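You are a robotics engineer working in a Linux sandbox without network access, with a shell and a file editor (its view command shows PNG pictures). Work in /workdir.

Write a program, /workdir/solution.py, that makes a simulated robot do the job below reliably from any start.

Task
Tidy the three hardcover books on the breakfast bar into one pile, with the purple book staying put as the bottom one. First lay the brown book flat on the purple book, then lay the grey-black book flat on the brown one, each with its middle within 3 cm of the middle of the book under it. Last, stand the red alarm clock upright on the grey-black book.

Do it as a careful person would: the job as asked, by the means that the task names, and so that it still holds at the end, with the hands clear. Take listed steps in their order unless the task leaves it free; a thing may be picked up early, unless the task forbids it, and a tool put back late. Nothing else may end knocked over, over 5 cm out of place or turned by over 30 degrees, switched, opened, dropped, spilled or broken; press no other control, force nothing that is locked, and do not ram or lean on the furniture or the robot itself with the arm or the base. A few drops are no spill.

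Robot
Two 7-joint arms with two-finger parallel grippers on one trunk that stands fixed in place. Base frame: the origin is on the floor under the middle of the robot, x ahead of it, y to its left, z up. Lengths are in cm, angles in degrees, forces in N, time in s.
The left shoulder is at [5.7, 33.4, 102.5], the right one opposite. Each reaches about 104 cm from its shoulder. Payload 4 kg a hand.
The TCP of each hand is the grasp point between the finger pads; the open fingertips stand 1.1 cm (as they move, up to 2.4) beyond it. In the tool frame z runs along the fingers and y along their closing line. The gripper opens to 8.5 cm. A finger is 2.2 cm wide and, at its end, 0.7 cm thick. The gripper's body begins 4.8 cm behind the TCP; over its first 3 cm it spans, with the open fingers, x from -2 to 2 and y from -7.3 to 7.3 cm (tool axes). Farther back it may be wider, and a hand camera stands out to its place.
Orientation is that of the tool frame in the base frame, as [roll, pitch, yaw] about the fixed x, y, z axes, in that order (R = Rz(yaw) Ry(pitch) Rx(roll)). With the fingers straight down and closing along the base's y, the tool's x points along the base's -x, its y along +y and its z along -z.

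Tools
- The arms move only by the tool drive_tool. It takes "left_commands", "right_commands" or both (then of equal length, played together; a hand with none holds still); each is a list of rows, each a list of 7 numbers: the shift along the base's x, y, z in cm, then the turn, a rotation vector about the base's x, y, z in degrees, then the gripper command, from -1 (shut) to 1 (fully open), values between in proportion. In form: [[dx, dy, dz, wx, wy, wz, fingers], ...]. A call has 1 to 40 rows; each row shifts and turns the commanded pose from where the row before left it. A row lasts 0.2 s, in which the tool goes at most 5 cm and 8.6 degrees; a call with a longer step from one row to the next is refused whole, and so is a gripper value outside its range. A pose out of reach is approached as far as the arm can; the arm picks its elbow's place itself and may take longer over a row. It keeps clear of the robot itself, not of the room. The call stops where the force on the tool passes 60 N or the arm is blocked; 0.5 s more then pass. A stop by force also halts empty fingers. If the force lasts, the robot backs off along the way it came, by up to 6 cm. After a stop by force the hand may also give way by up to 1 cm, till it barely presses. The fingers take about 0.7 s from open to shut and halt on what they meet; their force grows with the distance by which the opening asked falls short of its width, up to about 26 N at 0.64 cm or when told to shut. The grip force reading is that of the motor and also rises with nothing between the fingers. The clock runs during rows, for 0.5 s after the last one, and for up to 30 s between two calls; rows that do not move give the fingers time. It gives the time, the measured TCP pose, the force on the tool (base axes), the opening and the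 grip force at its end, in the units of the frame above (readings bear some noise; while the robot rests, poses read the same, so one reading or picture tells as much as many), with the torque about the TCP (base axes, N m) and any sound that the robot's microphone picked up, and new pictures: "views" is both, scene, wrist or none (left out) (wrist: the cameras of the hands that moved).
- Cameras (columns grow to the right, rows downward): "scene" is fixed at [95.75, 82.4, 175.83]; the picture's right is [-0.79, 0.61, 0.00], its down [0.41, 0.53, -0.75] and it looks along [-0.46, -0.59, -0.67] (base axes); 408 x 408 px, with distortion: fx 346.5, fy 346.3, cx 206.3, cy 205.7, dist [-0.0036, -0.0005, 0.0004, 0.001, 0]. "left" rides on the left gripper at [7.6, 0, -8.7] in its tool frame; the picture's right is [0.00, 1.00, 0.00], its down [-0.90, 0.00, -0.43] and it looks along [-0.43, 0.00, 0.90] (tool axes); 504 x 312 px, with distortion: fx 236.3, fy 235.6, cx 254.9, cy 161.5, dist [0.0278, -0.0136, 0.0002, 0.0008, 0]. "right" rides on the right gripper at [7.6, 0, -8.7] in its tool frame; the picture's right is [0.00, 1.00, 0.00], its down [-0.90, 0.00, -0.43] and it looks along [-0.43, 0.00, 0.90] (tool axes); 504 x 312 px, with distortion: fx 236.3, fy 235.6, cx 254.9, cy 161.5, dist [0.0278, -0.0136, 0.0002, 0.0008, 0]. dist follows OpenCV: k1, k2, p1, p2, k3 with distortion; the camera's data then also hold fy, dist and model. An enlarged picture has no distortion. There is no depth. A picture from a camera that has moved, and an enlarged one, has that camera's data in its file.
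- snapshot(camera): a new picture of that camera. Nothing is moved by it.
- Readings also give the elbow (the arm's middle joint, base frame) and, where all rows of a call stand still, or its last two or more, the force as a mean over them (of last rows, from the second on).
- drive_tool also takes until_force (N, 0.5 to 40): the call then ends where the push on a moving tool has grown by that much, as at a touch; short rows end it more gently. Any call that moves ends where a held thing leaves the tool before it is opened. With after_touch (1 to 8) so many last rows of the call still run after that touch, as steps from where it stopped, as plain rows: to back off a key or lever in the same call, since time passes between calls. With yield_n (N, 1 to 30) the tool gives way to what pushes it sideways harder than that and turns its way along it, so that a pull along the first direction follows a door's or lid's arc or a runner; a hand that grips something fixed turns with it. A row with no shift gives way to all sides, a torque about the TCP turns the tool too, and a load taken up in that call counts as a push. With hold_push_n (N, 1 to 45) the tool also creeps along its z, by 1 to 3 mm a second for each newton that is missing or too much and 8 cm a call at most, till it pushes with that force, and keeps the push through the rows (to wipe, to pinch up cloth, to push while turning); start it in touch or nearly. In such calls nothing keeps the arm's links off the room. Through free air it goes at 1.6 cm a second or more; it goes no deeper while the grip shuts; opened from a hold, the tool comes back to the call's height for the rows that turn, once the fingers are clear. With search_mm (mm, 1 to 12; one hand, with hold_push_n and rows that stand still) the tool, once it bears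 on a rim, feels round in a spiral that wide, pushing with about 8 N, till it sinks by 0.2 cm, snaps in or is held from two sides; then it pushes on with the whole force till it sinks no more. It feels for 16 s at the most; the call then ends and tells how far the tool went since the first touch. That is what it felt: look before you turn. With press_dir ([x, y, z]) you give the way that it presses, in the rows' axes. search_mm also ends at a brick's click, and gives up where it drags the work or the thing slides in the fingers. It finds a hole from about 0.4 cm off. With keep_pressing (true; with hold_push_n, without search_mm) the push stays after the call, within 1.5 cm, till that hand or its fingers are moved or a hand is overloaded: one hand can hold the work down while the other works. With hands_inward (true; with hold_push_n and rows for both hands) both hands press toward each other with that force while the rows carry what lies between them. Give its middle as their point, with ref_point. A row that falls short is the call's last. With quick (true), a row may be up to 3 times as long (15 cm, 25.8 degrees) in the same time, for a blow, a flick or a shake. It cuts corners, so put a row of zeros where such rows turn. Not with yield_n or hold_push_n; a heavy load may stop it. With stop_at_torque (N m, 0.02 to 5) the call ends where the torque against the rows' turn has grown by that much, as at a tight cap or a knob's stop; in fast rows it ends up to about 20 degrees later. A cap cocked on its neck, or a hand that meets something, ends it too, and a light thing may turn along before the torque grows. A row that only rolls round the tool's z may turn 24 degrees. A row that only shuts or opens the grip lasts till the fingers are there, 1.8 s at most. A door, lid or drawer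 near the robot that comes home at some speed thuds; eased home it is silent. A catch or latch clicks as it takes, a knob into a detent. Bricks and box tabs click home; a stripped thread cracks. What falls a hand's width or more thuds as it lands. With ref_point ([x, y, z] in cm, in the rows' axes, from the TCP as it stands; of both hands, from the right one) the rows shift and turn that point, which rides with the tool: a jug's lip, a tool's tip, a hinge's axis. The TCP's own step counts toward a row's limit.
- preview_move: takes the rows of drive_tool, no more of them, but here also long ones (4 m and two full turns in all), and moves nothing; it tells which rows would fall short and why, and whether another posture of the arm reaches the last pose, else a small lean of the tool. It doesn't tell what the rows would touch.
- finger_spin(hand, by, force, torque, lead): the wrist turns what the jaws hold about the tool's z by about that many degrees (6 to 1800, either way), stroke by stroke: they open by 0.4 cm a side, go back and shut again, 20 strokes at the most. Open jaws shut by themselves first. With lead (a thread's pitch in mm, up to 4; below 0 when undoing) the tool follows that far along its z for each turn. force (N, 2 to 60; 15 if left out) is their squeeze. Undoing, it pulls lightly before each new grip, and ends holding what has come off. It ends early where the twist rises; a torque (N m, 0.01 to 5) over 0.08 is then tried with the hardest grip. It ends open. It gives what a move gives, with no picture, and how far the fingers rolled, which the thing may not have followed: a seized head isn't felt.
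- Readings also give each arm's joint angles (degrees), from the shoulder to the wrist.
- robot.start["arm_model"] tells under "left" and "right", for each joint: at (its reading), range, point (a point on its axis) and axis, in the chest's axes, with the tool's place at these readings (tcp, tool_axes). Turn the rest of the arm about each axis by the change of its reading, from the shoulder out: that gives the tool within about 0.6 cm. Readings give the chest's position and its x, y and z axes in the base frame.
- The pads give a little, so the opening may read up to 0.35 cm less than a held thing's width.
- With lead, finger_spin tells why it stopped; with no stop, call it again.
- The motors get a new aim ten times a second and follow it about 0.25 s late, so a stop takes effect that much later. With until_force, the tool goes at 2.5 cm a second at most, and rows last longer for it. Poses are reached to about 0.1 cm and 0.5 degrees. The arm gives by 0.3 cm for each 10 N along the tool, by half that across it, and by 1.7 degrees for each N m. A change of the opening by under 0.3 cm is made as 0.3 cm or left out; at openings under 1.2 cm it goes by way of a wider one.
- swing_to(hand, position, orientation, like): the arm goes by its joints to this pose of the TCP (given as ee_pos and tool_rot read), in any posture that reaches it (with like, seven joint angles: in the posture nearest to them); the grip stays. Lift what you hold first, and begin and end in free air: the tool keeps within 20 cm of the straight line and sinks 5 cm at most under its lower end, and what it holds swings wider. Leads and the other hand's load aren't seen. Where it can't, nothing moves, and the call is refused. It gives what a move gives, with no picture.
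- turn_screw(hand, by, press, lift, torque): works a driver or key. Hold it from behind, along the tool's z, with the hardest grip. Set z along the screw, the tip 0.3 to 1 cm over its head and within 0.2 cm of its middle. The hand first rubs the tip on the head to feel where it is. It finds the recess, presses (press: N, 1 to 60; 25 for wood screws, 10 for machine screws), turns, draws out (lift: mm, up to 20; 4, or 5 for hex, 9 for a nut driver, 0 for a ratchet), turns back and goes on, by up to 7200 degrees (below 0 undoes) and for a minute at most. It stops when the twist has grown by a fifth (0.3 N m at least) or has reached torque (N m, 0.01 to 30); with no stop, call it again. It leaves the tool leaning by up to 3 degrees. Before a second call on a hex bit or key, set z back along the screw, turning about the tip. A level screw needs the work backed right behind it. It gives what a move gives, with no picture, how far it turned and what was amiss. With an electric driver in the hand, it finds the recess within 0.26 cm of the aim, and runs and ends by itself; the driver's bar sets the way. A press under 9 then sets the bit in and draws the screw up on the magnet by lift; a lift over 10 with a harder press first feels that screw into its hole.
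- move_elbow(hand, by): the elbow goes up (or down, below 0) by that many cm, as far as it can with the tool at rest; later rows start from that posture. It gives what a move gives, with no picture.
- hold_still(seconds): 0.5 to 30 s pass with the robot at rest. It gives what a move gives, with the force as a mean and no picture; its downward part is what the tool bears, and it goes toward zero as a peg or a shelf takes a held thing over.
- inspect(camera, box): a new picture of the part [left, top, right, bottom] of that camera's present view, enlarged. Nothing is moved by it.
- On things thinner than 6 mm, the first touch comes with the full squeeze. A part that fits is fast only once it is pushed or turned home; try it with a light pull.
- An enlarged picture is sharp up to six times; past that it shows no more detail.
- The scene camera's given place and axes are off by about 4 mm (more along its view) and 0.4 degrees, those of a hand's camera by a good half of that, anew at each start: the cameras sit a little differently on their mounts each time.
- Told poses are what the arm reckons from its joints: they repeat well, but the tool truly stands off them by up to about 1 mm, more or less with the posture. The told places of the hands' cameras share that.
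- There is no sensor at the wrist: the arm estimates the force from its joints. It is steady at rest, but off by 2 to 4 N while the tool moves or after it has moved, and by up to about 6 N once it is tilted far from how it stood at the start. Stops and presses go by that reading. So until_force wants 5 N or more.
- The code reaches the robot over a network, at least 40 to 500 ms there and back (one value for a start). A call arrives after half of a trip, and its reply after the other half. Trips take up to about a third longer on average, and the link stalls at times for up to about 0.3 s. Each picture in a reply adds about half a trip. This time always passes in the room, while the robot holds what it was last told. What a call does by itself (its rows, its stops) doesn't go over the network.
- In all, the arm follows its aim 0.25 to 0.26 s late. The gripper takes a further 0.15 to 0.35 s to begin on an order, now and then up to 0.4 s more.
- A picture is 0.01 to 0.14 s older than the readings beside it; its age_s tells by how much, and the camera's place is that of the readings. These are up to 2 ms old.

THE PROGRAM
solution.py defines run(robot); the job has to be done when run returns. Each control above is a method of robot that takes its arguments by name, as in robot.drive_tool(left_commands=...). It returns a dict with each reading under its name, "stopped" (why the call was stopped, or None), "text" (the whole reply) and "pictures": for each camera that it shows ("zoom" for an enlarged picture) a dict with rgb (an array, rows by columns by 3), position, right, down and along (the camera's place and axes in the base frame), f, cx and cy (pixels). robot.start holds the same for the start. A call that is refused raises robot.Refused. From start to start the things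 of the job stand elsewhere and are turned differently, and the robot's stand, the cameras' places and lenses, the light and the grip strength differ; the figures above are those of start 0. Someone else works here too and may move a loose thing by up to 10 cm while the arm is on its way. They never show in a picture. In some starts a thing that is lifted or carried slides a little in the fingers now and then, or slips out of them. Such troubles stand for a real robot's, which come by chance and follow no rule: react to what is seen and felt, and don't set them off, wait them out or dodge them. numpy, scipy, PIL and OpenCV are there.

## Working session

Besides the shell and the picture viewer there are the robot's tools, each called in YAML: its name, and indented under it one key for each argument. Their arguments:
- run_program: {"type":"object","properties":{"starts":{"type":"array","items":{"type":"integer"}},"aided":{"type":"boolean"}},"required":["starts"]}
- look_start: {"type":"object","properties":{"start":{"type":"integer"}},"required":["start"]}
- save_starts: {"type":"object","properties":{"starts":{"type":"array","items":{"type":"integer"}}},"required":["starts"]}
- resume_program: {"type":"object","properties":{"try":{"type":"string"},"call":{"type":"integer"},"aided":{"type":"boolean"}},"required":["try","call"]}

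Start 0 reads:
time: 0.0
left_ee_pos: [28.78, 59.53, 114.72]
left_tool_rot: [-179.8, -0.1, -179.9]
left_ft_force: [0.0, 0.0, 0.0]
left_torque: [0.0, 0.0, 0.0]
left_finger_gap: 8.53
left_finger_force: 0.0
left_joint angles: [-37.5, 4.7, 13.7, 83.1, -1.2, 92.6, -129.0]
left_elbow: [8.49, 35.6, 144.39]
right_ee_pos: [34.76, -14.21, 118.87]
right_tool_rot: [-179.9, -0.3, 179.8]
right_ft_force: [0.0, 0.0, 0.0]
right_torque: [0.0, 0.0, 0.0]
right_finger_gap: 8.53
right_finger_force: 0.1
right_joint angles: [32.8, 4.9, -0.1, 75.2, -0.1, 100.2, 146.9]
right_elbow: [9.29, -31.51, 144.4]
chest position: [0.0, 0.0, 102.47]
chest axes: [[1.0, -0.0002, 0.0], [0.0002, 1.0, 0.0], [0.0, 0.0, 1.0]]
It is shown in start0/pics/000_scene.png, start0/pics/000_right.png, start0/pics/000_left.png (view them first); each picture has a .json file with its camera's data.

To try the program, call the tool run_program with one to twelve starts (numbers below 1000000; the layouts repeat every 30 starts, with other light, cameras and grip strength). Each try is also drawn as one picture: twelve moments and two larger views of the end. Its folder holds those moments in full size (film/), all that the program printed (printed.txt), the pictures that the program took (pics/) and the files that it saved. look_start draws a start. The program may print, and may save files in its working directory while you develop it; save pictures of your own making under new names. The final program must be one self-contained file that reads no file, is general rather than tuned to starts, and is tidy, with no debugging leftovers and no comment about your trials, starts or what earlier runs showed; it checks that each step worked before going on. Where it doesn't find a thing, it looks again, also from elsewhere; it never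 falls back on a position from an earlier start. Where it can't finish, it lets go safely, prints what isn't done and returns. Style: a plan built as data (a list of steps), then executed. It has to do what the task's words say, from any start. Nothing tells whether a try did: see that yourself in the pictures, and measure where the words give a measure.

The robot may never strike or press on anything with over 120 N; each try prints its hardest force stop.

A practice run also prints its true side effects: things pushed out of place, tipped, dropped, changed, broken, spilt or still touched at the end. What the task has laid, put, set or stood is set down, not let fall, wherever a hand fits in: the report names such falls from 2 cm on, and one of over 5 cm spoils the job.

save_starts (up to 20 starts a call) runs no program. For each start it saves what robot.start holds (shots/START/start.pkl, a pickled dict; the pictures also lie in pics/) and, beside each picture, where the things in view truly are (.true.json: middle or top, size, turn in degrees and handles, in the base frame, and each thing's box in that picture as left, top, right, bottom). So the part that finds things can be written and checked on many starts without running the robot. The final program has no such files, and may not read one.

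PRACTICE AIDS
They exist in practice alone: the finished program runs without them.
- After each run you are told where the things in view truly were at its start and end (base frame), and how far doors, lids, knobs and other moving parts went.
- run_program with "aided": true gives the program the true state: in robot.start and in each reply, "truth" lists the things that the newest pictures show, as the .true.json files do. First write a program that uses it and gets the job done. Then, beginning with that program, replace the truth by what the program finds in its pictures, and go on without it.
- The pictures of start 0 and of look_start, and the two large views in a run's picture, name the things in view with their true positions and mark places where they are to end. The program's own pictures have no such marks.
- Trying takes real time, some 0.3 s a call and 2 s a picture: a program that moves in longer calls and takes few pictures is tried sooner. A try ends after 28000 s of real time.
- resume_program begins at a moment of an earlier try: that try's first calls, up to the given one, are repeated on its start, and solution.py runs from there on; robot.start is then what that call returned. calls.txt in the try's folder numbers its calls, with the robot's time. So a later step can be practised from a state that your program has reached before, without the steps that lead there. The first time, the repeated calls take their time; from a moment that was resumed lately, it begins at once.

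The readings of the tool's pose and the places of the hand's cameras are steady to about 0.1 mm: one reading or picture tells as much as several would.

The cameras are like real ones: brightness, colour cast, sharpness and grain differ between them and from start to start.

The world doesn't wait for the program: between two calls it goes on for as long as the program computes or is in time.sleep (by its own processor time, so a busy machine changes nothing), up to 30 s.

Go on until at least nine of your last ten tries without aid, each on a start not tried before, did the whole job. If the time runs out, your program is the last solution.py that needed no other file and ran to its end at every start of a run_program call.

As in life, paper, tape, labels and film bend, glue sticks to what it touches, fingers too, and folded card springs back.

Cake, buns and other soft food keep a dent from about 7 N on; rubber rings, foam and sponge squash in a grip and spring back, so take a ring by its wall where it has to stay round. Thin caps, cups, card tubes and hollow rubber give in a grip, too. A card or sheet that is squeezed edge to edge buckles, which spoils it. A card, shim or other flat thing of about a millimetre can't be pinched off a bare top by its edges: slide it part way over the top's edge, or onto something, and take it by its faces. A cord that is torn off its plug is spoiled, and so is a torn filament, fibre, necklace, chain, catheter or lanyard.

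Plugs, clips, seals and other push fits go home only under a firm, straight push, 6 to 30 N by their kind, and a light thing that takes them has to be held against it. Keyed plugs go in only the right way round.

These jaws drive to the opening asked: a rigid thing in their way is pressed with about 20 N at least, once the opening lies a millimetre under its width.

```bash
cd /workdir; ls -laR . | head -50; cat start0/pics/*.json; nproc; python3 -c "import cv2, scipy, numpy; print(cv2.__version__, scipy.__version__, numpy.__version__)"
```

```text
.:
total 16
drwxr-xr-x  4 agent agent 4096 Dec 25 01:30 .
drwxr-xr-x 22 root  root  4096 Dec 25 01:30 ..
drwxr-xr-x  2 agent agent 4096 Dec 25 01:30 pics
drwxr-xr-x  3 agent agent 4096 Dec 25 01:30 start0

./pics:
total 8
drwxr-xr-x 2 agent agent 4096 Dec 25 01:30 .
drwxr-xr-x 4 agent agent 4096 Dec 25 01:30 ..

./start0:
total 12
drwxr-xr-x 3 agent agent 4096 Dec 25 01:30 .
drwxr-xr-x 4 agent agent 4096 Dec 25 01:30 ..
drwxr-xr-x 2 agent agent 4096 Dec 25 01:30 pics

./start0/pics:
total 672
drwxr-xr-x 2 agent agent   4096 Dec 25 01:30 .
drwxr-xr-x 3 agent agent   4096 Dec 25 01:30 ..
-rw-r--r-- 1 agent agent    268 Jan  1  1970 000_left.json
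-rw-r--r-- 1 agent agent 190495 Jan  1  1970 000_left.png
-rw-r--r-- 1 agent agent    273 Jan  1  1970 000_right.json
-rw-r--r-- 1 agent agent 187000 Jan  1  1970 000_right.png
-rw-r--r-- 1 agent agent    272 Jan  1  1970 000_scene.json
-rw-r--r-- 1 agent agent 283526 Jan  1  1970 000_scene.png
{"position": [21.21, 59.62, 123.47], "right": [-0.0025, 1.0, -0.0045], "down": [0.9029, 0.0042, 0.43], "along": [0.43, -0.003, -0.9029], "f": 236.3, "cx": 254.9, "cy": 161.5, "fy": 235.6, "dist": [0.0278, -0.0136, 0.0002, 0.0008, 0], "model": "radial", "age_s": 0.023}{"position": [27.28, -14.11, 127.6], "right": [0.0026, 1.0, -0.0014], "down": [0.9048, -0.0017, 0.4259], "along": [0.4259, -0.0023, -0.9048], "f": 236.3, "cx": 254.9, "cy": 161.5, "fy": 235.6, "dist": [0.0278, -0.0136, 0.0002, 0.0008, 0], "model": "radial", "age_s": 0.034}{"position": [95.75, 82.4, 175.83], "right": [-0.7904, 0.6126, 0.0], "down": [0.4077, 0.526, -0.7464], "along": [-0.4572, -0.5899, -0.6655], "f": 346.5, "cx": 206.3, "cy": 205.7, "fy": 346.3, "dist": [-0.0036, -0.0005, 0.0004, 0.001, 0], "model": "radial", "age_s": 0.035}2
4.12.0 1.16.1 2.3.5
```

View /workdir/start0/pics/000_scene.png

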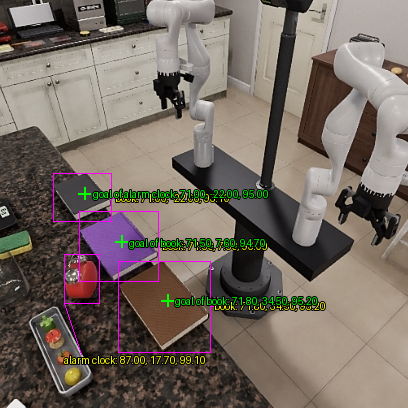

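View /workdir/start0/pics/000_right.png

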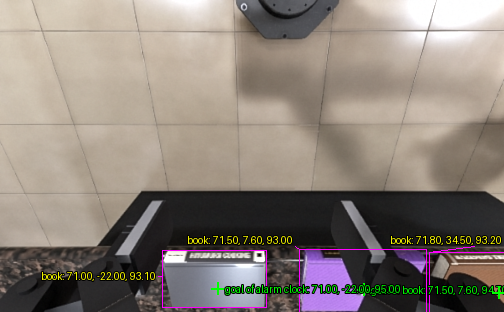

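View /workdir/start0/pics/000_left.png

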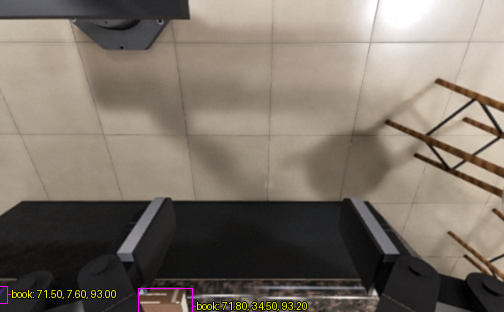

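save_starts:
  starts: [0,1,2,3,4,5,6,7,8,9,10,11,12,13,14,15,16,17,18,19]

```text
shots/0: start.pkl, pics/000_scene.true.json, pics/000_right.true.json, pics/000_left.true.json
shots/1: start.pkl, pics/000_scene.true.json, pics/000_right.true.json, pics/000_left.true.json
shots/2: start.pkl, pics/000_scene.true.json, pics/000_right.true.json, pics/000_left.true.json
shots/3: start.pkl, pics/000_scene.true.json, pics/000_right.true.json, pics/000_left.true.json
shots/4: start.pkl, pics/000_scene.true.json, pics/000_right.true.json, pics/000_left.true.json
shots/5: start.pkl, pics/000_scene.true.json, pics/000_right.true.json, pics/000_left.true.json
shots/6: start.pkl, pics/000_scene.true.json, pics/000_right.true.json, pics/000_left.true.json
shots/7: start.pkl, pics/000_scene.true.json, pics/000_right.true.json, pics/000_left.true.json
shots/8: start.pkl, pics/000_scene.true.json, pics/000_right.true.json, pics/000_left.true.json
shots/9: start.pkl, pics/000_scene.true.json, pics/000_right.true.json, pics/000_left.true.json
shots/10: start.pkl, pics/000_scene.true.json, pics/000_right.true.json, pics/000_left.true.json
shots/11: start.pkl, pics/000_scene.true.json, pics/000_right.true.json, pics/000_left.true.json
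shots/12: start.pkl, pics/000_scene.true.json, pics/000_right.true.json, pics/000_left.true.json
shots/13: start.pkl, pics/000_scene.true.json, pics/000_right.true.json, pics/000_left.true.json
shots/14: start.pkl, pics/000_scene.true.json, pics/000_right.true.json, pics/000_left.true.json
shots/15: start.pkl, pics/000_scene.true.json, pics/000_right.true.json, pics/000_left.true.json
shots/16: start.pkl, pics/000_scene.true.json, pics/000_right.true.json, pics/000_left.true.json
shots/17: start.pkl, pics/000_scene.true.json, pics/000_right.true.json, pics/000_left.true.json
shots/18: start.pkl, pics/000_scene.true.json, pics/000_right.true.json, pics/000_left.true.json
shots/19: start.pkl, pics/000_scene.true.json, pics/000_right.true.json, pics/000_left.true.json
```

```bash
cd /workdir; ls shots/0/pics; cat shots/0/pics/000_scene.true.json; echo; python3 -c "
import pickle
d=pickle.load(open('shots/0/start.pkl','rb'))
for k,v in d.items():
    if k=='pictures':
        for c,p in v.items(): print(c,{a:(b if a!='rgb' else b.shape) for a,b in p.items()})
    else: print(k,repr(v))
"
python3 - <<'E'
from PIL import Image
for b in range(0,20,10):
    W=Image.new('RGB',(408*5,408*2))
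    for i in range(10):
        W.paste(Image.open(f'/workdir/shots/{b+i}/pics/000_scene.png'),(408*(i%5),408*(i//5)))
    W.save(f'/tmp/m{b}.png')
E
```

```text
000_left.json
000_left.png
000_left.true.json
000_right.json
000_right.png
000_right.true.json
000_scene.json
000_scene.png
000_scene.true.json
{"time_s": 0.0, "things": [{"name": "book", "centre": [71.8, 34.5, 93.2], "size": [3.4, 15.0, 22.0], "yaw": -46.0, "tilt": 90, "foot_top_z": [91.5, 94.9], "box": [118, 261, 210, 352]}, {"name": "book", "centre": [71.5, 7.6, 93.0], "size": [2.9, 15.5, 22.8], "yaw": 0.0, "tilt": 90, "foot_top_z": [91.5, 94.4], "box": [79, 211, 158, 281]}, {"name": "book", "centre": [71.0, -22.0, 93.1], "size": [3.2, 13.6, 20.0], "yaw": 0.0, "tilt": 90, "foot_top_z": [91.5, 94.7], "box": [53, 173, 111, 221]}, {"name": "alarm clock", "centre": [87.0, 17.7, 99.1], "size": [9.9, 5.5, 15.4], "yaw": 49.0, "tilt": 4, "foot_top_z": [91.3, 107.0], "box": [64, 254, 99, 303]}]}
stopped None
text 'time: 0.0\nleft_ee_pos: [28.78, 59.53, 114.72]\nleft_tool_rot: [-179.8, -0.1, -179.9]\nleft_ft_force: [0.0, 0.0, 0.0]\nleft_torque: [0.0, 0.0, 0.0]\nleft_finger_gap: 8.53\nleft_finger_force: 0.0\nleft_joint angles: [-37.5, 4.7, 13.7, 83.1, -1.2, 92.6, -129.0]\nleft_elbow: [8.49, 35.6, 144.39]\nright_ee_pos: [34.76, -14.21, 118.87]\nright_tool_rot: [-179.9, -0.3, 179.8]\nright_ft_force: [0.0, 0.0, 0.0]\nright_torque: [0.0, 0.0, 0.0]\nright_finger_gap: 8.53\nright_finger_force: 0.1\nright_joint angles: [32.8, 4.9, -0.1, 75.2, -0.1, 100.2, 146.9]\nright_elbow: [9.29, -31.51, 144.4]\nchest position: [0.0, 0.0, 102.47]\nchest axes: [[1.0, -0.0002, 0.0], [0.0002, 1.0, 0.0], [0.0, 0.0, 1.0]]'
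time 0.0
left_ee_pos [28.78, 59.53, 114.72]
left_tool_rot [-179.8, -0.1, -179.9]
left_ft_force [0.0, 0.0, 0.0]
left_torque [0.0, 0.0, 0.0]
left_finger_gap 8.53
left_finger_force 0.0
left_joint angles [-37.5, 4.7, 13.7, 83.1, -1.2, 92.6, -129.0]
left_elbow [8.49, 35.6, 144.39]
right_ee_pos [34.76, -14.21, 118.87]
right_tool_rot [-179.9, -0.3, 179.8]
right_ft_force [0.0, 0.0, 0.0]
right_torque [0.0, 0.0, 0.0]
right_finger_gap 8.53
right_finger_force 0.1
right_joint angles [32.8, 4.9, -0.1, 75.2, -0.1, 100.2, 146.9]
right_elbow [9.29, -31.51, 144.4]
chest position [0.0, 0.0, 102.47]
chest axes [[1.0, -0.0002, 0.0], [0.0002, 1.0, 0.0], [0.0, 0.0, 1.0]]
scene {'position': array([ 95.75,  82.4 , 175.83]), 'right': array([-0.7904,  0.6126,  0.    ]), 'down': array([ 0.4077,  0.526 , -0.7464]), 'along': array([-0.4572, -0.5899, -0.6655]), 'f': 346.5, 'cx': 206.3, 'cy': 205.7, 'fy': 346.3, 'dist': array([-0.0036, -0.0005,  0.0004,  0.001 ,  0.    ]), 'model': 'radial', 'age_s': 0.035, 'rgb': (408, 408, 3)}
right {'position': array([ 27.28, -14.11, 127.6 ]), 'right': array([ 0.0026,  1.    , -0.0014]), 'down': array([ 0.9048, -0.0017,  0.4259]), 'along': array([ 0.4259, -0.0023, -0.9048]), 'f': 236.3, 'cx': 254.9, 'cy': 161.5, 'fy': 235.6, 'dist': array([ 0.0278, -0.0136,  0.0002,  0.0008,  0.    ]), 'model': 'radial', 'age_s': 0.034, 'rgb': (312, 504, 3)}
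left {'position': array([ 21.21,  59.62, 123.47]), 'right': array([-0.0025,  1.    , -0.0045]), 'down': array([0.9029, 0.0042, 0.43  ]), 'along': array([ 0.43  , -0.003 , -0.9029]), 'f': 236.3, 'cx': 254.9, 'cy': 161.5, 'fy': 235.6, 'dist': array([ 0.0278, -0.0136,  0.0002,  0.0008,  0.    ]), 'model': 'radial', 'age_s': 0.023, 'rgb': (312, 504, 3)}
arm_model {'left': {'at': [-37.5, 4.73, 13.66, 83.09, -1.22, 92.55, -129.02], 'range': [[-175.0, 175.0], [-126.0, 126.0], [-175.0, 175.0], [2.0, 145.0], [-175.0, 175.0], [-117.0, 117.0], [-175.0, 175.0]], 'point': [[6.0, 33.0, -12.84], [5.67, 33.43, 0.0], [6.66, 34.99, 20.97], [8.53, 35.64, 41.92], [22.11, 51.44, 42.75], [28.78, 59.67, 43.18], [28.77, 59.58, 26.43]], 'axis': [[0.0, 0.0, -1.0], [-0.6088, 0.7933, 0.0], [0.0654, 0.0502, 0.9966], [-0.7783, 0.6276, 0.0195], [0.6279, 0.7773, 0.0404], [-0.7779, 0.6284, -0.0019], [-0.0011, -0.0043, -1.0]], 'slides': [False, False, False, False, False, False, False], 'tcp': [28.76, 59.52, 12.23], 'tool_axes': [[-1.0, -0.0016, 0.0011], [-0.0016, 1.0, -0.0043], [-0.0011, -0.0043, -1.0]]}, 'right': {'at': [32.76, 4.87, -0.09, 75.2, -0.1, 100.22, 146.93], 'range': [[-175.0, 175.0], [-126.0, 126.0], [-175.0, 175.0], [2.0, 145.0], [-175.0, 175.0], [-117.0, 117.0], [-175.0, 175.0]], 'point': [[6.0, -33.0, -12.84], [6.29, -33.45, 0.0], [8.14, -33.02, 20.96], [9.29, -31.52, 41.92], [26.2, -19.85, 45.52], [34.95, -14.17, 47.34], [34.85, -14.18, 30.6]], 'axis': [[0.0, 0.0, 1.0], [-0.5412, 0.8409, 0.0], [-0.0714, -0.0459, -0.9964], [-0.5424, 0.8401, 0.0001], [-0.8275, -0.5343, -0.1724], [-0.5427, 0.8399, 0.0019], [0.0053, 0.0012, 1.0]], 'slides': [False, False, False, False, False, False, False], 'tcp': [34.78, -14.19, 16.39], 'tool_axes': [[-1.0, 0.0035, 0.0053], [0.0035, 1.0, -0.0012], [-0.0053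, -0.0012, -1.0]]}}
```

View /tmp/m0.png

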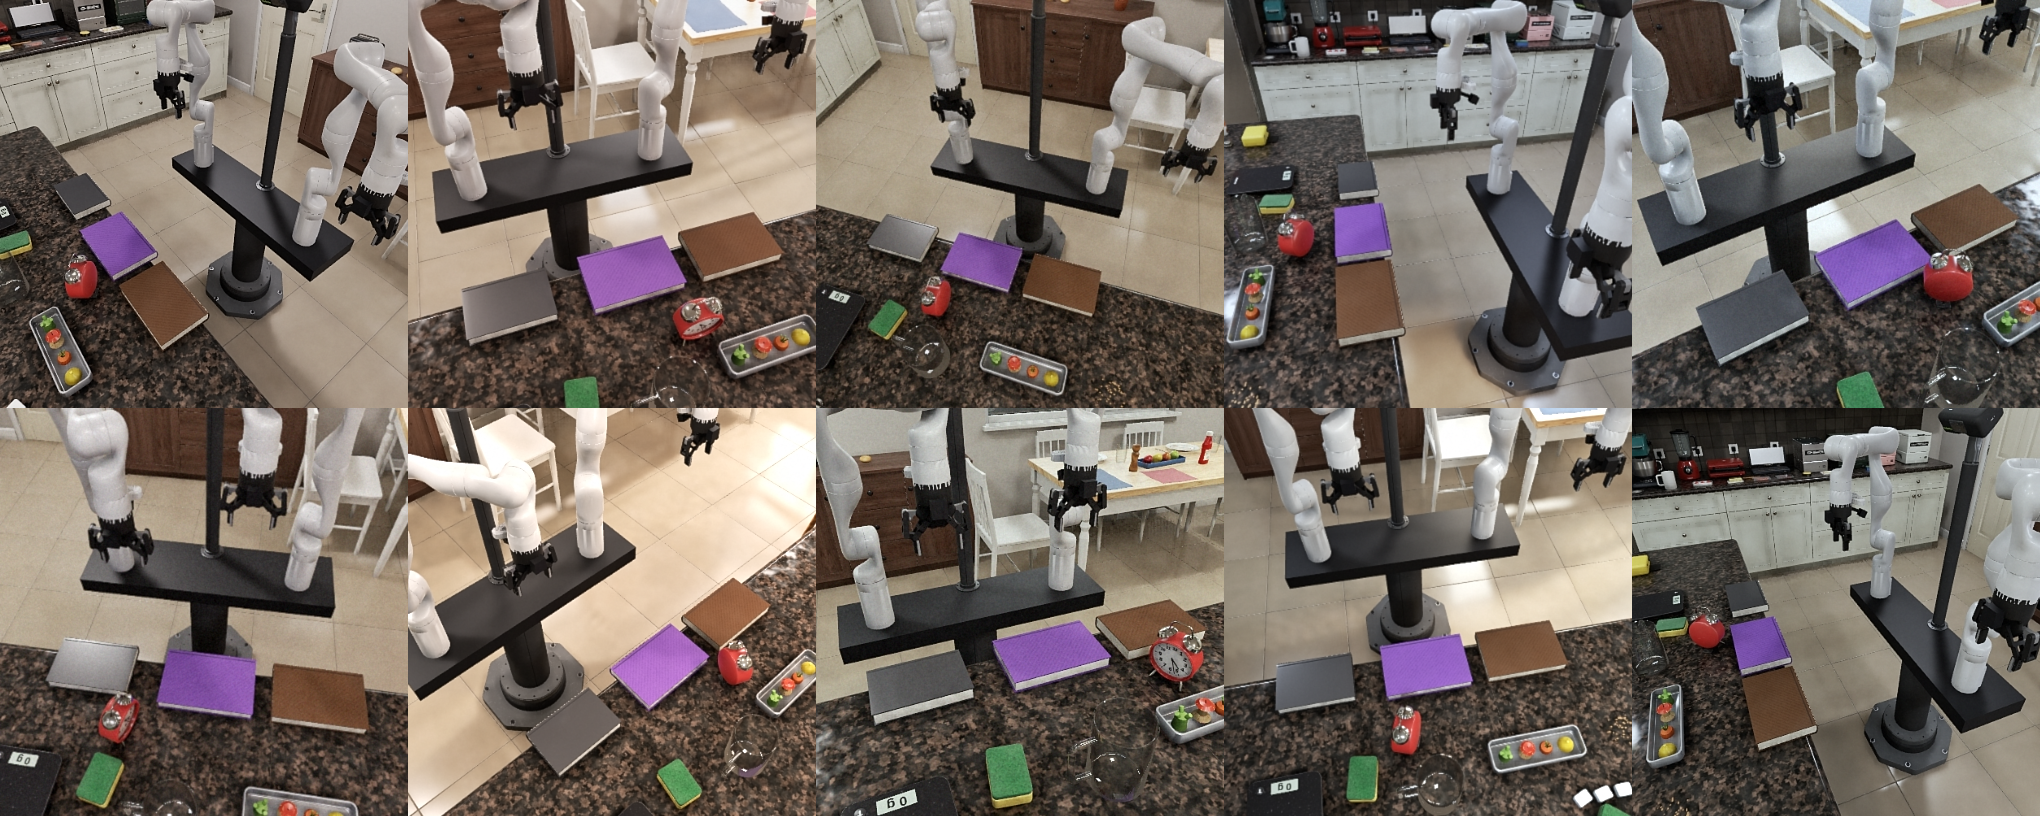

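View /tmp/m10.png

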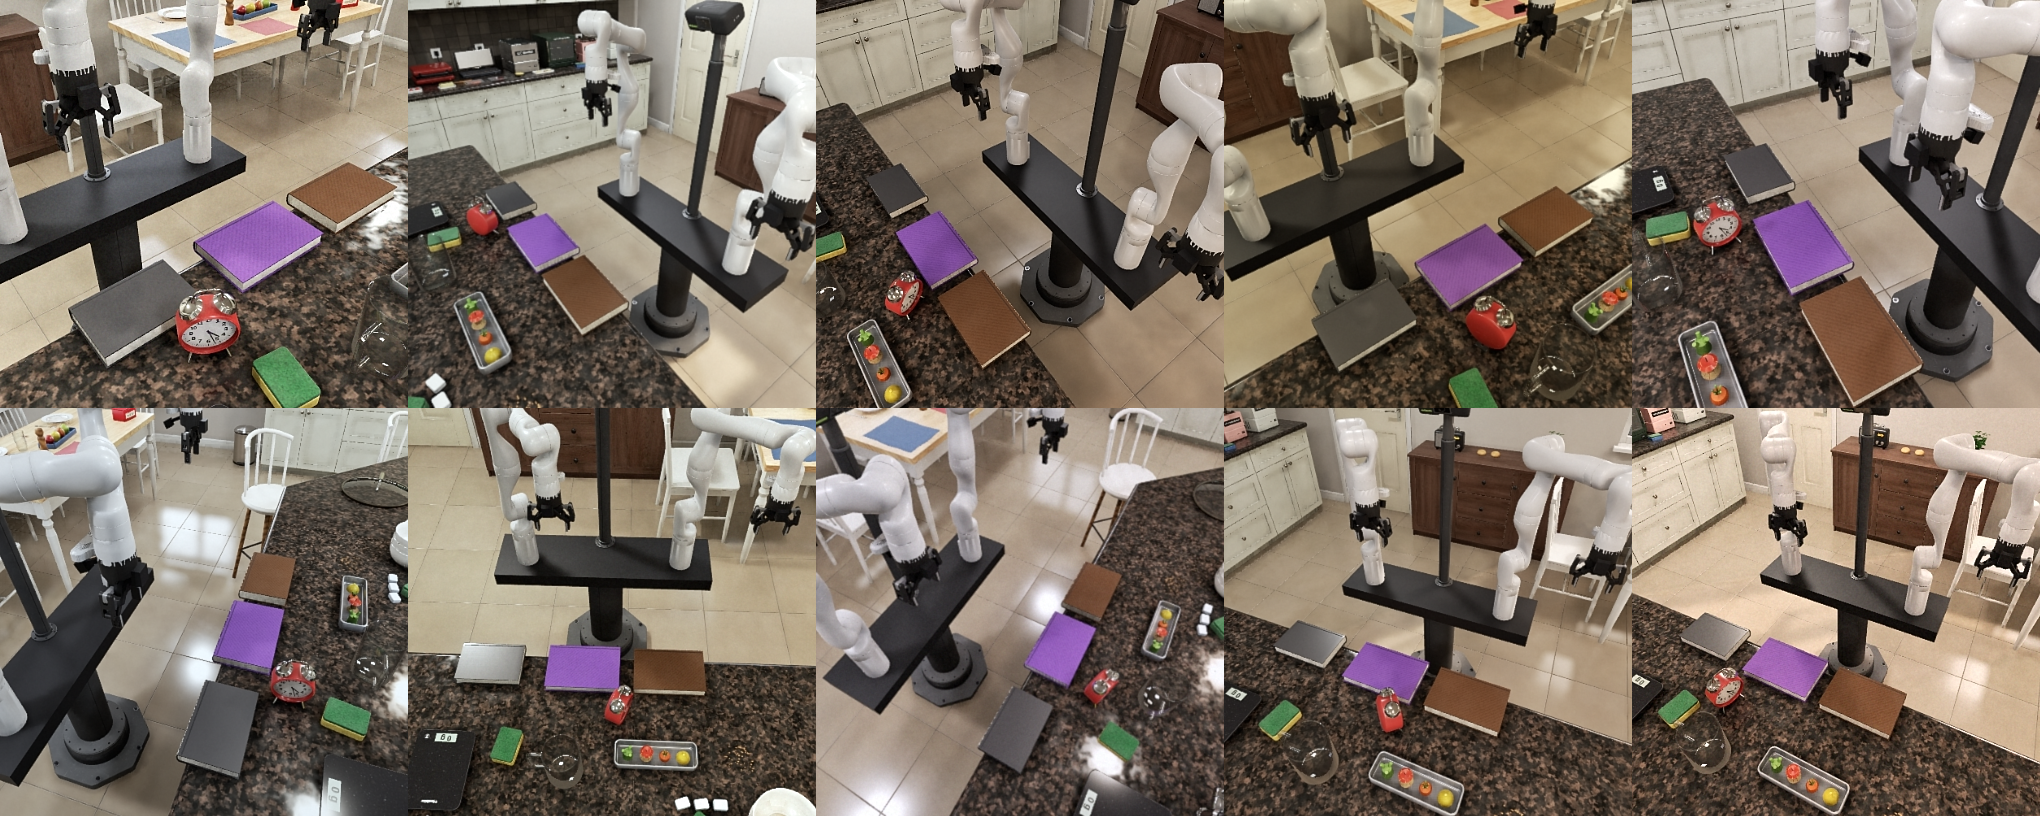

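```bash
cd /workdir; python3 - <<'E'
import json,pickle
for i in range(20):
    d=pickle.load(open(f'shots/{i}/start.pkl','rb'))
    print(i,'L',d['left_ee_pos'],d['left_tool_rot'],'R',d['right_ee_pos'],d['right_tool_rot'],'chest',d['chest position'],'cam',d['pictures']['scene']['position'],d['pictures']['scene']['along'],d['pictures']['scene']['f'])
    for t in json.load(open(f'shots/{i}/pics/000_scene.true.json'))['things']:
        print('    ',t)
E
```

```text
0 L [28.78, 59.53, 114.72] [-179.8, -0.1, -179.9] R [34.76, -14.21, 118.87] [-179.9, -0.3, 179.8] chest [0.0, 0.0, 102.47] cam [ 95.75  82.4  175.83] [-0.4572 -0.5899 -0.6655] 346.5
     {'name': 'book', 'centre': [71.8, 34.5, 93.2], 'size': [3.4, 15.0, 22.0], 'yaw': -46.0, 'tilt': 90, 'foot_top_z': [91.5, 94.9], 'box': [118, 261, 210, 352]}
     {'name': 'book', 'centre': [71.5, 7.6, 93.0], 'size': [2.9, 15.5, 22.8], 'yaw': 0.0, 'tilt': 90, 'foot_top_z': [91.5, 94.4], 'box': [79, 211, 158, 281]}
     {'name': 'book', 'centre': [71.0, -22.0, 93.1], 'size': [3.2, 13.6, 20.0], 'yaw': 0.0, 'tilt': 90, 'foot_top_z': [91.5, 94.7], 'box': [53, 173, 111, 221]}
     {'name': 'alarm clock', 'centre': [87.0, 17.7, 99.1], 'size': [9.9, 5.5, 15.4], 'yaw': 49.0, 'tilt': 4, 'foot_top_z': [91.3, 107.0], 'box': [64, 254, 99, 303]}
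1 L [30.42, 58.09, 118.71] [180.0, -0.1, 180.0] R [35.78, -11.64, 120.07] [180.0, 0.1, -179.9] chest [-0.01, 0.0, 102.48] cam [123.04 -20.72 183.26] [-0.6441  0.2165 -0.7337] 436.5
     {'name': 'book', 'centre': [66.8, 29.5, 93.2], 'size': [3.4, 15.0, 22.0], 'yaw': -46.0, 'tilt': 90, 'foot_top_z': [91.5, 94.9], 'box': [270, 211, 376, 284]}
     {'name': 'book', 'centre': [66.5, 2.6, 93.0], 'size': [2.9, 15.5, 22.8], 'yaw': 0.0, 'tilt': 90, 'foot_top_z': [91.5, 94.4], 'box': [169, 235, 279, 316]}
     {'name': 'book', 'centre': [66.0, -27.0, 93.1], 'size': [3.2, 13.6, 20.0], 'yaw': 0.0, 'tilt': 90, 'foot_top_z': [91.5, 94.7], 'box': [53, 267, 151, 346]}
     {'name': 'alarm clock', 'centre': [85.5, 11.0, 99.1], 'size': [9.9, 5.5, 15.4], 'yaw': 89.0, 'tilt': 4, 'foot_top_z': [91.3, 107.0], 'box': [265, 296, 315, 347]}
2 L [31.11, 57.24, 114.66] [-180.0, 0.1, -180.0] R [33.35, -17.48, 120.33] [180.0, 0.0, 179.9] chest [-0.01, 0.01, 102.5] cam [115.11  31.56 192.18] [-0.585  -0.1788 -0.7911] 340.9
     {'name': 'book', 'centre': [66.8, 29.5, 93.2], 'size': [3.4, 15.0, 22.0], 'yaw': -46.0, 'tilt': 90, 'foot_top_z': [91.5, 94.9], 'box': [205, 253, 285, 318]}
     {'name': 'book', 'centre': [66.5, 2.6, 93.0], 'size': [2.9, 15.5, 22.8], 'yaw': 0.0, 'tilt': 90, 'foot_top_z': [91.5, 94.4], 'box': [124, 233, 207, 293]}
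     {'name': 'book', 'centre': [66.0, -27.0, 93.1], 'size': [3.2, 13.6, 20.0], 'yaw': 0.0, 'tilt': 90, 'foot_top_z': [91.5, 94.7], 'box': [50, 214, 123, 263]}
     {'name': 'alarm clock', 'centre': [84.2, -4.7, 99.1], 'size': [9.9, 5.5, 15.4], 'yaw': 5.0, 'tilt': 4, 'foot_top_z': [91.3, 107.0], 'box': [105, 276, 136, 315]}
3 L [28.47, 59.67, 114.74] [180.0, 0.1, -179.8] R [36.22, -10.01, 114.68] [179.9, 0.0, -179.9] chest [0.0, 0.01, 102.47] cam [ 65.27  97.42 165.44] [-0.1737 -0.7949 -0.5813] 376.5
     {'name': 'book', 'centre': [66.8, 34.5, 93.2], 'size': [3.4, 15.0, 22.0], 'yaw': -46.0, 'tilt': 90, 'foot_top_z': [91.5, 94.9], 'box': [111, 259, 182, 348]}
     {'name': 'book', 'centre': [66.5, 7.6, 93.0], 'size': [2.9, 15.5, 22.8], 'yaw': 0.0, 'tilt': 90, 'foot_top_z': [91.5, 94.4], 'box': [110, 202, 169, 264]}
     {'name': 'book', 'centre': [66.0, -22.0, 93.1], 'size': [3.2, 13.6, 20.0], 'yaw': 0.0, 'tilt': 90, 'foot_top_z': [91.5, 94.7], 'box': [114, 161, 155, 201]}
     {'name': 'alarm clock', 'centre': [84.2, 12.9, 99.1], 'size': [9.9, 5.5, 15.4], 'yaw': 61.0, 'tilt': 4, 'foot_top_z': [91.3, 107.0], 'box': [54, 208, 90, 262]}
4 L [32.27, 56.19, 118.86] [180.0, 0.0, 179.9] R [35.09, -13.65, 117.44] [179.9, 0.2, -180.0] chest [0.0, -0.0, 102.48] cam [114.84 -42.08 176.77] [-0.6166  0.3532 -0.7036] 454.5
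     {'name': 'book', 'centre': [61.8, 24.5, 93.2], 'size': [3.4, 15.0, 22.0], 'yaw': -46.0, 'tilt': 90, 'foot_top_z': [91.5, 94.9], 'box': [278, 184, 387, 256]}
     {'name': 'book', 'centre': [61.5, -2.4, 93.0], 'size': [2.9, 15.5, 22.8], 'yaw': 0.0, 'tilt': 90, 'foot_top_z': [91.5, 94.4], 'box': [182, 219, 298, 311]}
     {'name': 'book', 'centre': [61.0, -32.0, 93.1], 'size': [3.2, 13.6, 20.0], 'yaw': 0.0, 'tilt': 90, 'foot_top_z': [91.5, 94.7], 'box': [63, 269, 179, 368]}
     {'name': 'alarm clock', 'centre': [76.4, 6.3, 99.1], 'size': [9.9, 5.5, 15.4], 'yaw': -126.0, 'tilt': 4, 'foot_top_z': [91.3, 107.0], 'box': [292, 249, 342, 308]}
5 L [35.05, 13.64, 122.69] [-180.0, 0.0, -180.0] R [43.31, -15.47, 114.74] [180.0, 0.1, 179.9] chest [0.01, 0.0, 102.49] cam [109.34  13.09 182.12] [-0.6078 -0.084  -0.7896] 399.7
     {'name': 'book', 'centre': [61.8, 34.5, 93.2], 'size': [3.4, 15.0, 22.0], 'yaw': -46.0, 'tilt': 90, 'foot_top_z': [91.5, 94.9], 'box': [270, 255, 369, 327]}
     {'name': 'book', 'centre': [61.5, 7.6, 93.0], 'size': [2.9, 15.5, 22.8], 'yaw': 0.0, 'tilt': 90, 'foot_top_z': [91.5, 94.4], 'box': [157, 241, 256, 312]}
     {'name': 'book', 'centre': [61.0, -22.0, 93.1], 'size': [3.2, 13.6, 20.0], 'yaw': 0.0, 'tilt': 90, 'foot_top_z': [91.5, 94.7], 'box': [45, 228, 140, 287]}
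     {'name': 'alarm clock', 'centre': [75.9, -10.4, 99.1], 'size': [9.9, 5.5, 15.4], 'yaw': 165.0, 'tilt': 4, 'foot_top_z': [91.3, 107.0], 'box': [99, 283, 140, 339]}
6 L [28.29, 60.0, 114.68] [-180.0, 0.0, 180.0] R [36.33, -9.78, 114.69] [180.0, 0.0, 180.0] chest [-0.01, 0.0, 102.49] cam [114.32 -50.96 214.44] [-0.4507  0.4003 -0.7979] 517.8
     {'name': 'book', 'centre': [66.8, 34.5, 93.2], 'size': [3.4, 15.0, 22.0], 'yaw': -46.0, 'tilt': 90, 'foot_top_z': [91.5, 94.9], 'box': [273, 169, 363, 245]}
     {'name': 'book', 'centre': [66.5, 7.6, 93.0], 'size': [2.9, 15.5, 22.8], 'yaw': 0.0, 'tilt': 90, 'foot_top_z': [91.5, 94.4], 'box': [201, 215, 302, 303]}
     {'name': 'book', 'centre': [66.0, -22.0, 93.1], 'size': [3.2, 13.6, 20.0], 'yaw': 0.0, 'tilt': 90, 'foot_top_z': [91.5, 94.7], 'box': [118, 279, 214, 370]}
     {'name': 'alarm clock', 'centre': [81.6, 20.0, 99.1], 'size': [9.9, 5.5, 15.4], 'yaw': 158.0, 'tilt': 4, 'foot_top_z': [91.3, 107.0], 'box': [310, 232, 345, 278]}
7 L [42.53, 17.47, 114.67] [-179.9, -0.1, 180.0] R [42.89, -16.36, 114.63] [180.0, -0.1, 179.9] chest [0.0, -0.0, 102.48] cam [128.5  -30.07 154.9 ] [-0.7686  0.3075 -0.561 ] 418.7
     {'name': 'book', 'centre': [61.8, 29.5, 93.2], 'size': [3.4, 15.0, 22.0], 'yaw': -46.0, 'tilt': 90, 'foot_top_z': [91.5, 94.9], 'box': [279, 191, 391, 254]}
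     {'name': 'book', 'centre': [61.5, 2.6, 93.0], 'size': [2.9, 15.5, 22.8], 'yaw': 0.0, 'tilt': 90, 'foot_top_z': [91.5, 94.4], 'box': [176, 212, 295, 285]}
     {'name': 'book', 'centre': [61.0, -27.0, 93.1], 'size': [3.2, 13.6, 20.0], 'yaw': 0.0, 'tilt': 90, 'foot_top_z': [91.5, 94.7], 'box': [50, 241, 159, 319]}
     {'name': 'alarm clock', 'centre': [77.6, 23.9, 99.1], 'size': [9.9, 5.5, 15.4], 'yaw': 26.0, 'tilt': 4, 'foot_top_z': [91.3, 107.0], 'box': [333, 212, 387, 285]}
8 L [32.86, 55.44, 114.72] [-180.0, 0.1, -180.0] R [34.48, -14.97, 118.94] [-180.0, 0.0, -180.0] chest [0.0, -0.01, 102.49] cam [122.73 -11.15 194.  ] [-0.5503  0.1103 -0.8277] 408.9
     {'name': 'book', 'centre': [71.8, 24.5, 93.2], 'size': [3.4, 15.0, 22.0], 'yaw': -46.0, 'tilt': 90, 'foot_top_z': [91.5, 94.9], 'box': [250, 212, 344, 275]}
     {'name': 'book', 'centre': [71.5, -2.4, 93.0], 'size': [2.9, 15.5, 22.8], 'yaw': 0.0, 'tilt': 90, 'foot_top_z': [91.5, 94.4], 'box': [156, 225, 249, 293]}
     {'name': 'book', 'centre': [71.0, -32.0, 93.1], 'size': [3.2, 13.6, 20.0], 'yaw': 0.0, 'tilt': 90, 'foot_top_z': [91.5, 94.7], 'box': [51, 244, 132, 307]}
     {'name': 'alarm clock', 'centre': [90.4, -10.4, 99.1], 'size': [9.9, 5.5, 15.4], 'yaw': -21.0, 'tilt': 4, 'foot_top_z': [91.3, 107.0], 'box': [167, 298, 197, 346]}
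9 L [29.54, 58.94, 117.68] [179.9, 0.0, 180.0] R [35.97, -11.01, 114.68] [180.0, 0.0, 180.0] chest [0.0, 0.0, 102.49] cam [ 79.39  96.71 163.95] [-0.3014 -0.7639 -0.5706] 343.3
     {'name': 'book', 'centre': [71.8, 34.5, 93.2], 'size': [3.4, 15.0, 22.0], 'yaw': -46.0, 'tilt': 90, 'foot_top_z': [91.5, 94.9], 'box': [110, 258, 186, 344]}
     {'name': 'book', 'centre': [71.5, 7.6, 93.0], 'size': [2.9, 15.5, 22.8], 'yaw': 0.0, 'tilt': 90, 'foot_top_z': [91.5, 94.4], 'box': [98, 208, 160, 268]}
     {'name': 'book', 'centre': [71.0, -22.0, 93.1], 'size': [3.2, 13.6, 20.0], 'yaw': 0.0, 'tilt': 90, 'foot_top_z': [91.5, 94.7], 'box': [92, 172, 137, 211]}
     {'name': 'alarm clock', 'centre': [86.3, 1.8, 99.1], 'size': [9.9, 5.5, 15.4], 'yaw': -31.0, 'tilt': 4, 'foot_top_z': [91.3, 107.0], 'box': [57, 198, 93, 246]}
10 L [32.06, 56.09, 114.66] [-179.9, 0.0, 179.9] R [41.16, -20.54, 114.7] [180.0, 0.0, -180.0] chest [-0.01, -0.01, 102.48] cam [118.53 -52.11 159.27] [-0.6285  0.4977 -0.5978] 468.8
     {'name': 'book', 'centre': [66.8, 29.5, 93.2], 'size': [3.4, 15.0, 22.0], 'yaw': -46.0, 'tilt': 90, 'foot_top_z': [91.5, 94.9], 'box': [286, 162, 397, 235]}
     {'name': 'book', 'centre': [66.5, 2.6, 93.0], 'size': [2.9, 15.5, 22.8], 'yaw': 0.0, 'tilt': 90, 'foot_top_z': [91.5, 94.4], 'box': [192, 200, 324, 294]}
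     {'name': 'book', 'centre': [66.0, -27.0, 93.1], 'size': [3.2, 13.6, 20.0], 'yaw': 0.0, 'tilt': 90, 'foot_top_z': [91.5, 94.7], 'box': [68, 259, 201, 369]}
     {'name': 'alarm clock', 'centre': [80.0, -21.9, 99.1], 'size': [9.9, 5.5, 15.4], 'yaw': 61.0, 'tilt': 4, 'foot_top_z': [91.3, 107.0], 'box': [175, 289, 240, 364]}
11 L [33.42, 54.69, 114.68] [-180.0, 0.0, 179.9] R [32.98, -18.08, 122.44] [-180.0, 0.0, -180.0] chest [-0.01, -0.0, 102.49] cam [ 96.67  80.76 165.68] [-0.4792 -0.6703 -0.5666] 334.7
     {'name': 'book', 'centre': [66.8, 24.5, 93.2], 'size': [3.4, 15.0, 22.0], 'yaw': -46.0, 'tilt': 90, 'foot_top_z': [91.5, 94.9], 'box': [133, 255, 221, 337]}
     {'name': 'book', 'centre': [66.5, -2.4, 93.0], 'size': [2.9, 15.5, 22.8], 'yaw': 0.0, 'tilt': 90, 'foot_top_z': [91.5, 94.4], 'box': [99, 213, 172, 273]}
     {'name': 'book', 'centre': [66.0, -32.0, 93.1], 'size': [3.2, 13.6, 20.0], 'yaw': 0.0, 'tilt': 90, 'foot_top_z': [91.5, 94.7], 'box': [76, 181, 129, 221]}
     {'name': 'alarm clock', 'centre': [80.3, -18.5, 99.1], 'size': [9.9, 5.5, 15.4], 'yaw': -65.0, 'tilt': 4, 'foot_top_z': [91.3, 107.0], 'box': [58, 195, 91, 241]}
12 L [30.11, 58.29, 119.54] [-179.9, 0.0, -180.0] R [35.21, -13.26, 122.54] [-180.0, 0.0, -180.0] chest [0.01, 0.0, 102.47] cam [ 79.69  70.85 186.93] [-0.3924 -0.5288 -0.7526] 377.4
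     {'name': 'book', 'centre': [61.8, 29.5, 93.2], 'size': [3.4, 15.0, 22.0], 'yaw': -46.0, 'tilt': 90, 'foot_top_z': [91.5, 94.9], 'box': [121, 270, 215, 370]}
     {'name': 'book', 'centre': [61.5, 2.6, 93.0], 'size': [2.9, 15.5, 22.8], 'yaw': 0.0, 'tilt': 90, 'foot_top_z': [91.5, 94.4], 'box': [79, 211, 162, 290]}
     {'name': 'book', 'centre': [61.0, -27.0, 93.1], 'size': [3.2, 13.6, 20.0], 'yaw': 0.0, 'tilt': 90, 'foot_top_z': [91.5, 94.7], 'box': [50, 163, 113, 220]}
     {'name': 'alarm clock', 'centre': [76.1, 14.6, 99.1], 'size': [9.9, 5.5, 15.4], 'yaw': -151.0, 'tilt': 4, 'foot_top_z': [91.3, 107.0], 'box': [69, 271, 109, 320]}
13 L [29.59, 58.77, 120.88] [-180.0, 0.0, 180.0] R [35.62, -12.03, 119.84] [-179.9, 0.0, -179.9] chest [0.02, -0.02, 102.48] cam [113.1  -36.42 179.81] [-0.5707  0.3848 -0.7254] 418.1
     {'name': 'book', 'centre': [66.8, 34.5, 93.2], 'size': [3.4, 15.0, 22.0], 'yaw': -46.0, 'tilt': 90, 'foot_top_z': [91.5, 94.9], 'box': [274, 186, 371, 259]}
     {'name': 'book', 'centre': [66.5, 7.6, 93.0], 'size': [2.9, 15.5, 22.8], 'yaw': 0.0, 'tilt': 90, 'foot_top_z': [91.5, 94.4], 'box': [190, 224, 299, 312]}
     {'name': 'book', 'centre': [66.0, -22.0, 93.1], 'size': [3.2, 13.6, 20.0], 'yaw': 0.0, 'tilt': 90, 'foot_top_z': [91.5, 94.7], 'box': [87, 278, 193, 373]}
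     {'name': 'alarm clock', 'centre': [84.4, -0.8, 99.1], 'size': [9.9, 5.5, 15.4], 'yaw': -162.0, 'tilt': 4, 'foot_top_z': [91.3, 107.0], 'box': [242, 296, 292, 352]}
14 L [41.49, 19.87, 114.73] [-180.0, 0.1, 179.9] R [43.08, -16.24, 114.62] [-179.9, 0.0, -180.0] chest [-0.01, -0.0, 102.5] cam [ 84.94  63.76 167.31] [-0.3411 -0.6386 -0.6899] 420.9
     {'name': 'book', 'centre': [61.8, 29.5, 93.2], 'size': [3.4, 15.0, 22.0], 'yaw': -46.0, 'tilt': 90, 'foot_top_z': [91.5, 94.9], 'box': [167, 276, 292, 409]}
     {'name': 'book', 'centre': [61.5, 2.6, 93.0], 'size': [2.9, 15.5, 22.8], 'yaw': 0.0, 'tilt': 90, 'foot_top_z': [91.5, 94.4], 'box': [121, 200, 223, 296]}
     {'name': 'book', 'centre': [61.0, -27.0, 93.1], 'size': [3.2, 13.6, 20.0], 'yaw': 0.0, 'tilt': 90, 'foot_top_z': [91.5, 94.7], 'box': [91, 143, 163, 206]}
     {'name': 'alarm clock', 'centre': [77.6, -7.6, 99.1], 'size': [9.9, 5.5, 15.4], 'yaw': -175.0, 'tilt': 4, 'foot_top_z': [91.3, 107.0], 'box': [62, 195, 110, 255]}
15 L [31.92, 56.55, 119.55] [-180.0, 0.0, 179.9] R [42.32, -18.02, 114.69] [180.0, 0.1, 180.0] chest [0.0, 0.04, 102.48] cam [ 76.11 -69.13 168.74] [-0.2112  0.6926 -0.6897] 368.6
     {'name': 'book', 'centre': [66.8, 29.5, 93.2], 'size': [3.4, 15.0, 22.0], 'yaw': -46.0, 'tilt': 90, 'foot_top_z': [91.5, 94.9], 'box': [238, 144, 296, 199]}
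     {'name': 'book', 'centre': [66.5, 2.6, 93.0], 'size': [2.9, 15.5, 22.8], 'yaw': 0.0, 'tilt': 90, 'foot_top_z': [91.5, 94.4], 'box': [212, 192, 284, 268]}
     {'name': 'book', 'centre': [66.0, -27.0, 93.1], 'size': [3.2, 13.6, 20.0], 'yaw': 0.0, 'tilt': 90, 'foot_top_z': [91.5, 94.7], 'box': [176, 272, 258, 372]}
     {'name': 'alarm clock', 'centre': [79.9, -14.4, 99.1], 'size': [9.9, 5.5, 15.4], 'yaw': 6.0, 'tilt': 4, 'foot_top_z': [91.3, 107.0], 'box': [271, 252, 317, 301]}
16 L [31.83, 56.54, 116.87] [-180.0, 0.0, 180.0] R [34.96, -13.96, 118.83] [180.0, 0.0, 180.0] chest [-0.0, 0.0, 102.48] cam [146.7   10.4  219.97] [-0.5998 -0.0285 -0.7996] 462.7
     {'name': 'book', 'centre': [71.8, 24.5, 93.2], 'size': [3.4, 15.0, 22.0], 'yaw': -46.0, 'tilt': 90, 'foot_top_z': [91.5, 94.9], 'box': [225, 241, 298, 289]}
     {'name': 'book', 'centre': [71.5, -2.4, 93.0], 'size': [2.9, 15.5, 22.8], 'yaw': 0.0, 'tilt': 90, 'foot_top_z': [91.5, 94.4], 'box': [136, 237, 212, 285]}
     {'name': 'book', 'centre': [71.0, -32.0, 93.1], 'size': [3.2, 13.6, 20.0], 'yaw': 0.0, 'tilt': 90, 'foot_top_z': [91.5, 94.7], 'box': [46, 234, 118, 277]}
     {'name': 'alarm clock', 'centre': [86.7, 9.4, 99.1], 'size': [9.9, 5.5, 15.4], 'yaw': 157.0, 'tilt': 4, 'foot_top_z': [91.3, 107.0], 'box': [197, 277, 225, 320]}
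17 L [32.99, 55.2, 120.32] [-180.0, 0.0, 180.0] R [32.42, -19.14, 122.15] [180.0, 0.0, 180.0] chest [-0.02, -0.0, 102.48] cam [ 79.19 -54.11 189.68] [-0.2598  0.4927 -0.8305] 329.6
     {'name': 'book', 'centre': [66.8, 24.5, 93.2], 'size': [3.4, 15.0, 22.0], 'yaw': -46.0, 'tilt': 90, 'foot_top_z': [91.5, 94.9], 'box': [245, 154, 306, 215]}
     {'name': 'book', 'centre': [66.5, -2.4, 93.0], 'size': [2.9, 15.5, 22.8], 'yaw': 0.0, 'tilt': 90, 'foot_top_z': [91.5, 94.4], 'box': [208, 203, 280, 281]}
     {'name': 'book', 'centre': [66.0, -32.0, 93.1], 'size': [3.2, 13.6, 20.0], 'yaw': 0.0, 'tilt': 90, 'foot_top_z': [91.5, 94.7], 'box': [161, 278, 237, 366]}
     {'name': 'alarm clock', 'centre': [83.1, -11.2, 99.1], 'size': [9.9, 5.5, 15.4], 'yaw': 70.0, 'tilt': 4, 'foot_top_z': [91.3, 107.0], 'box': [268, 261, 303, 299]}
18 L [28.28, 59.81, 114.68] [-179.9, -0.1, -180.0] R [35.85, -11.38, 118.59] [-180.0, 0.0, -180.0] chest [-0.0, -0.01, 102.49] cam [121.9   45.83 179.96] [-0.6693 -0.2762 -0.6898] 338.0
     {'name': 'book', 'centre': [66.8, 34.5, 93.2], 'size': [3.4, 15.0, 22.0], 'yaw': -46.0, 'tilt': 90, 'foot_top_z': [91.5, 94.9], 'box': [199, 259, 287, 330]}
     {'name': 'book', 'centre': [66.5, 7.6, 93.0], 'size': [2.9, 15.5, 22.8], 'yaw': 0.0, 'tilt': 90, 'foot_top_z': [91.5, 94.4], 'box': [118, 234, 206, 298]}
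     {'name': 'book', 'centre': [66.0, -22.0, 93.1], 'size': [3.2, 13.6, 20.0], 'yaw': 0.0, 'tilt': 90, 'foot_top_z': [91.5, 94.7], 'box': [49, 212, 123, 262]}
     {'name': 'alarm clock', 'centre': [81.4, 16.8, 99.1], 'size': [9.9, 5.5, 15.4], 'yaw': -137.0, 'tilt': 4, 'foot_top_z': [91.3, 107.0], 'box': [152, 279, 179, 324]}
19 L [29.49, 58.63, 117.04] [-179.9, 0.0, 179.9] R [35.76, -11.45, 114.61] [-179.9, -0.1, -180.0] chest [0.0, 0.0, 102.49] cam [123.41  51.38 181.37] [-0.6435 -0.3173 -0.6966] 338.1
     {'name': 'book', 'centre': [71.8, 34.5, 93.2], 'size': [3.4, 15.0, 22.0], 'yaw': -46.0, 'tilt': 90, 'foot_top_z': [91.5, 94.9], 'box': [186, 259, 275, 333]}
     {'name': 'book', 'centre': [71.5, 7.6, 93.0], 'size': [2.9, 15.5, 22.8], 'yaw': 0.0, 'tilt': 90, 'foot_top_z': [91.5, 94.4], 'box': [110, 229, 197, 294]}
     {'name': 'book', 'centre': [71.0, -22.0, 93.1], 'size': [3.2, 13.6, 20.0], 'yaw': 0.0, 'tilt': 90, 'foot_top_z': [91.5, 94.7], 'box': [46, 204, 118, 254]}
     {'name': 'alarm clock', 'centre': [88.8, -1.6, 99.1], 'size': [9.9, 5.5, 15.4], 'yaw': 165.0, 'tilt': 4, 'foot_top_z': [91.3, 107.0], 'box': [73, 259, 112, 305]}
```

```bash
mkdir -p /workdir/dev; cd /workdir; cat > solution.py <<'E'
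import numpy as np, pickle
from scipy.spatial.transform import Rotation as Rot

def pose(r,h):
    return np.array(r[h+'_ee_pos'],float), Rot.from_euler('xyz',r[h+'_tool_rot'],degrees=True).as_matrix()
def rows(p0,R0,p1,R1,g,step=4.5,ang=8):
    w=Rot.from_matrix(R1@R0.T).as_rotvec(degrees=True); d=p1-p0
    n=int(max(1,np.ceil(np.linalg.norm(d)/step),np.ceil(np.linalg.norm(w)/ang)))
    return [[*map(float,d/n),*map(float,w/n),g]]*n
def run(robot):
    r=robot.start
    print([k for k in r])
    print(r.get('truth'))
    T=r['truth']
    print([a for a in dir(robot) if not a.startswith('_')])
    z=robot.inspect(camera='scene',box=[40,160,240,360])
    print(z['text'], {k:v for k,v in z['pictures']['zoom'].items() if k!='rgb'}, z['pictures']['zoom']['rgb'].shape)
    pl,Rl=pose(r,'left'); pr,Rr=pose(r,'right')
    Rd=Rot.from_euler('xyz',[180,0,180],degrees=True).as_matrix()
    Rt=Rot.from_euler('y',10,degrees=True).as_matrix()@Rd
    a=rows(pl,Rl,np.array([66,28,120.]),Rt,1); 
    r=robot.drive_tool(left_commands=a,views='both'); print(r['text'])
    a=rows(pr,Rr,np.array([66,-15,120.]),Rt,1); 
    r=robot.drive_tool(right_commands=a,views='both'); print(r['text'])
    z=robot.inspect(camera='left',box=[150,50,350,200])
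    print(z['text'], {k:v for k,v in z['pictures']['zoom'].items() if k!='rgb'}, z['pictures']['zoom']['rgb'].shape)
    print(robot.preview_move(left_commands=[[-10,0,-27,0,-100,0,1],[0,0,0,90,0,0,1]]))
E
```

```text
(no output)
```

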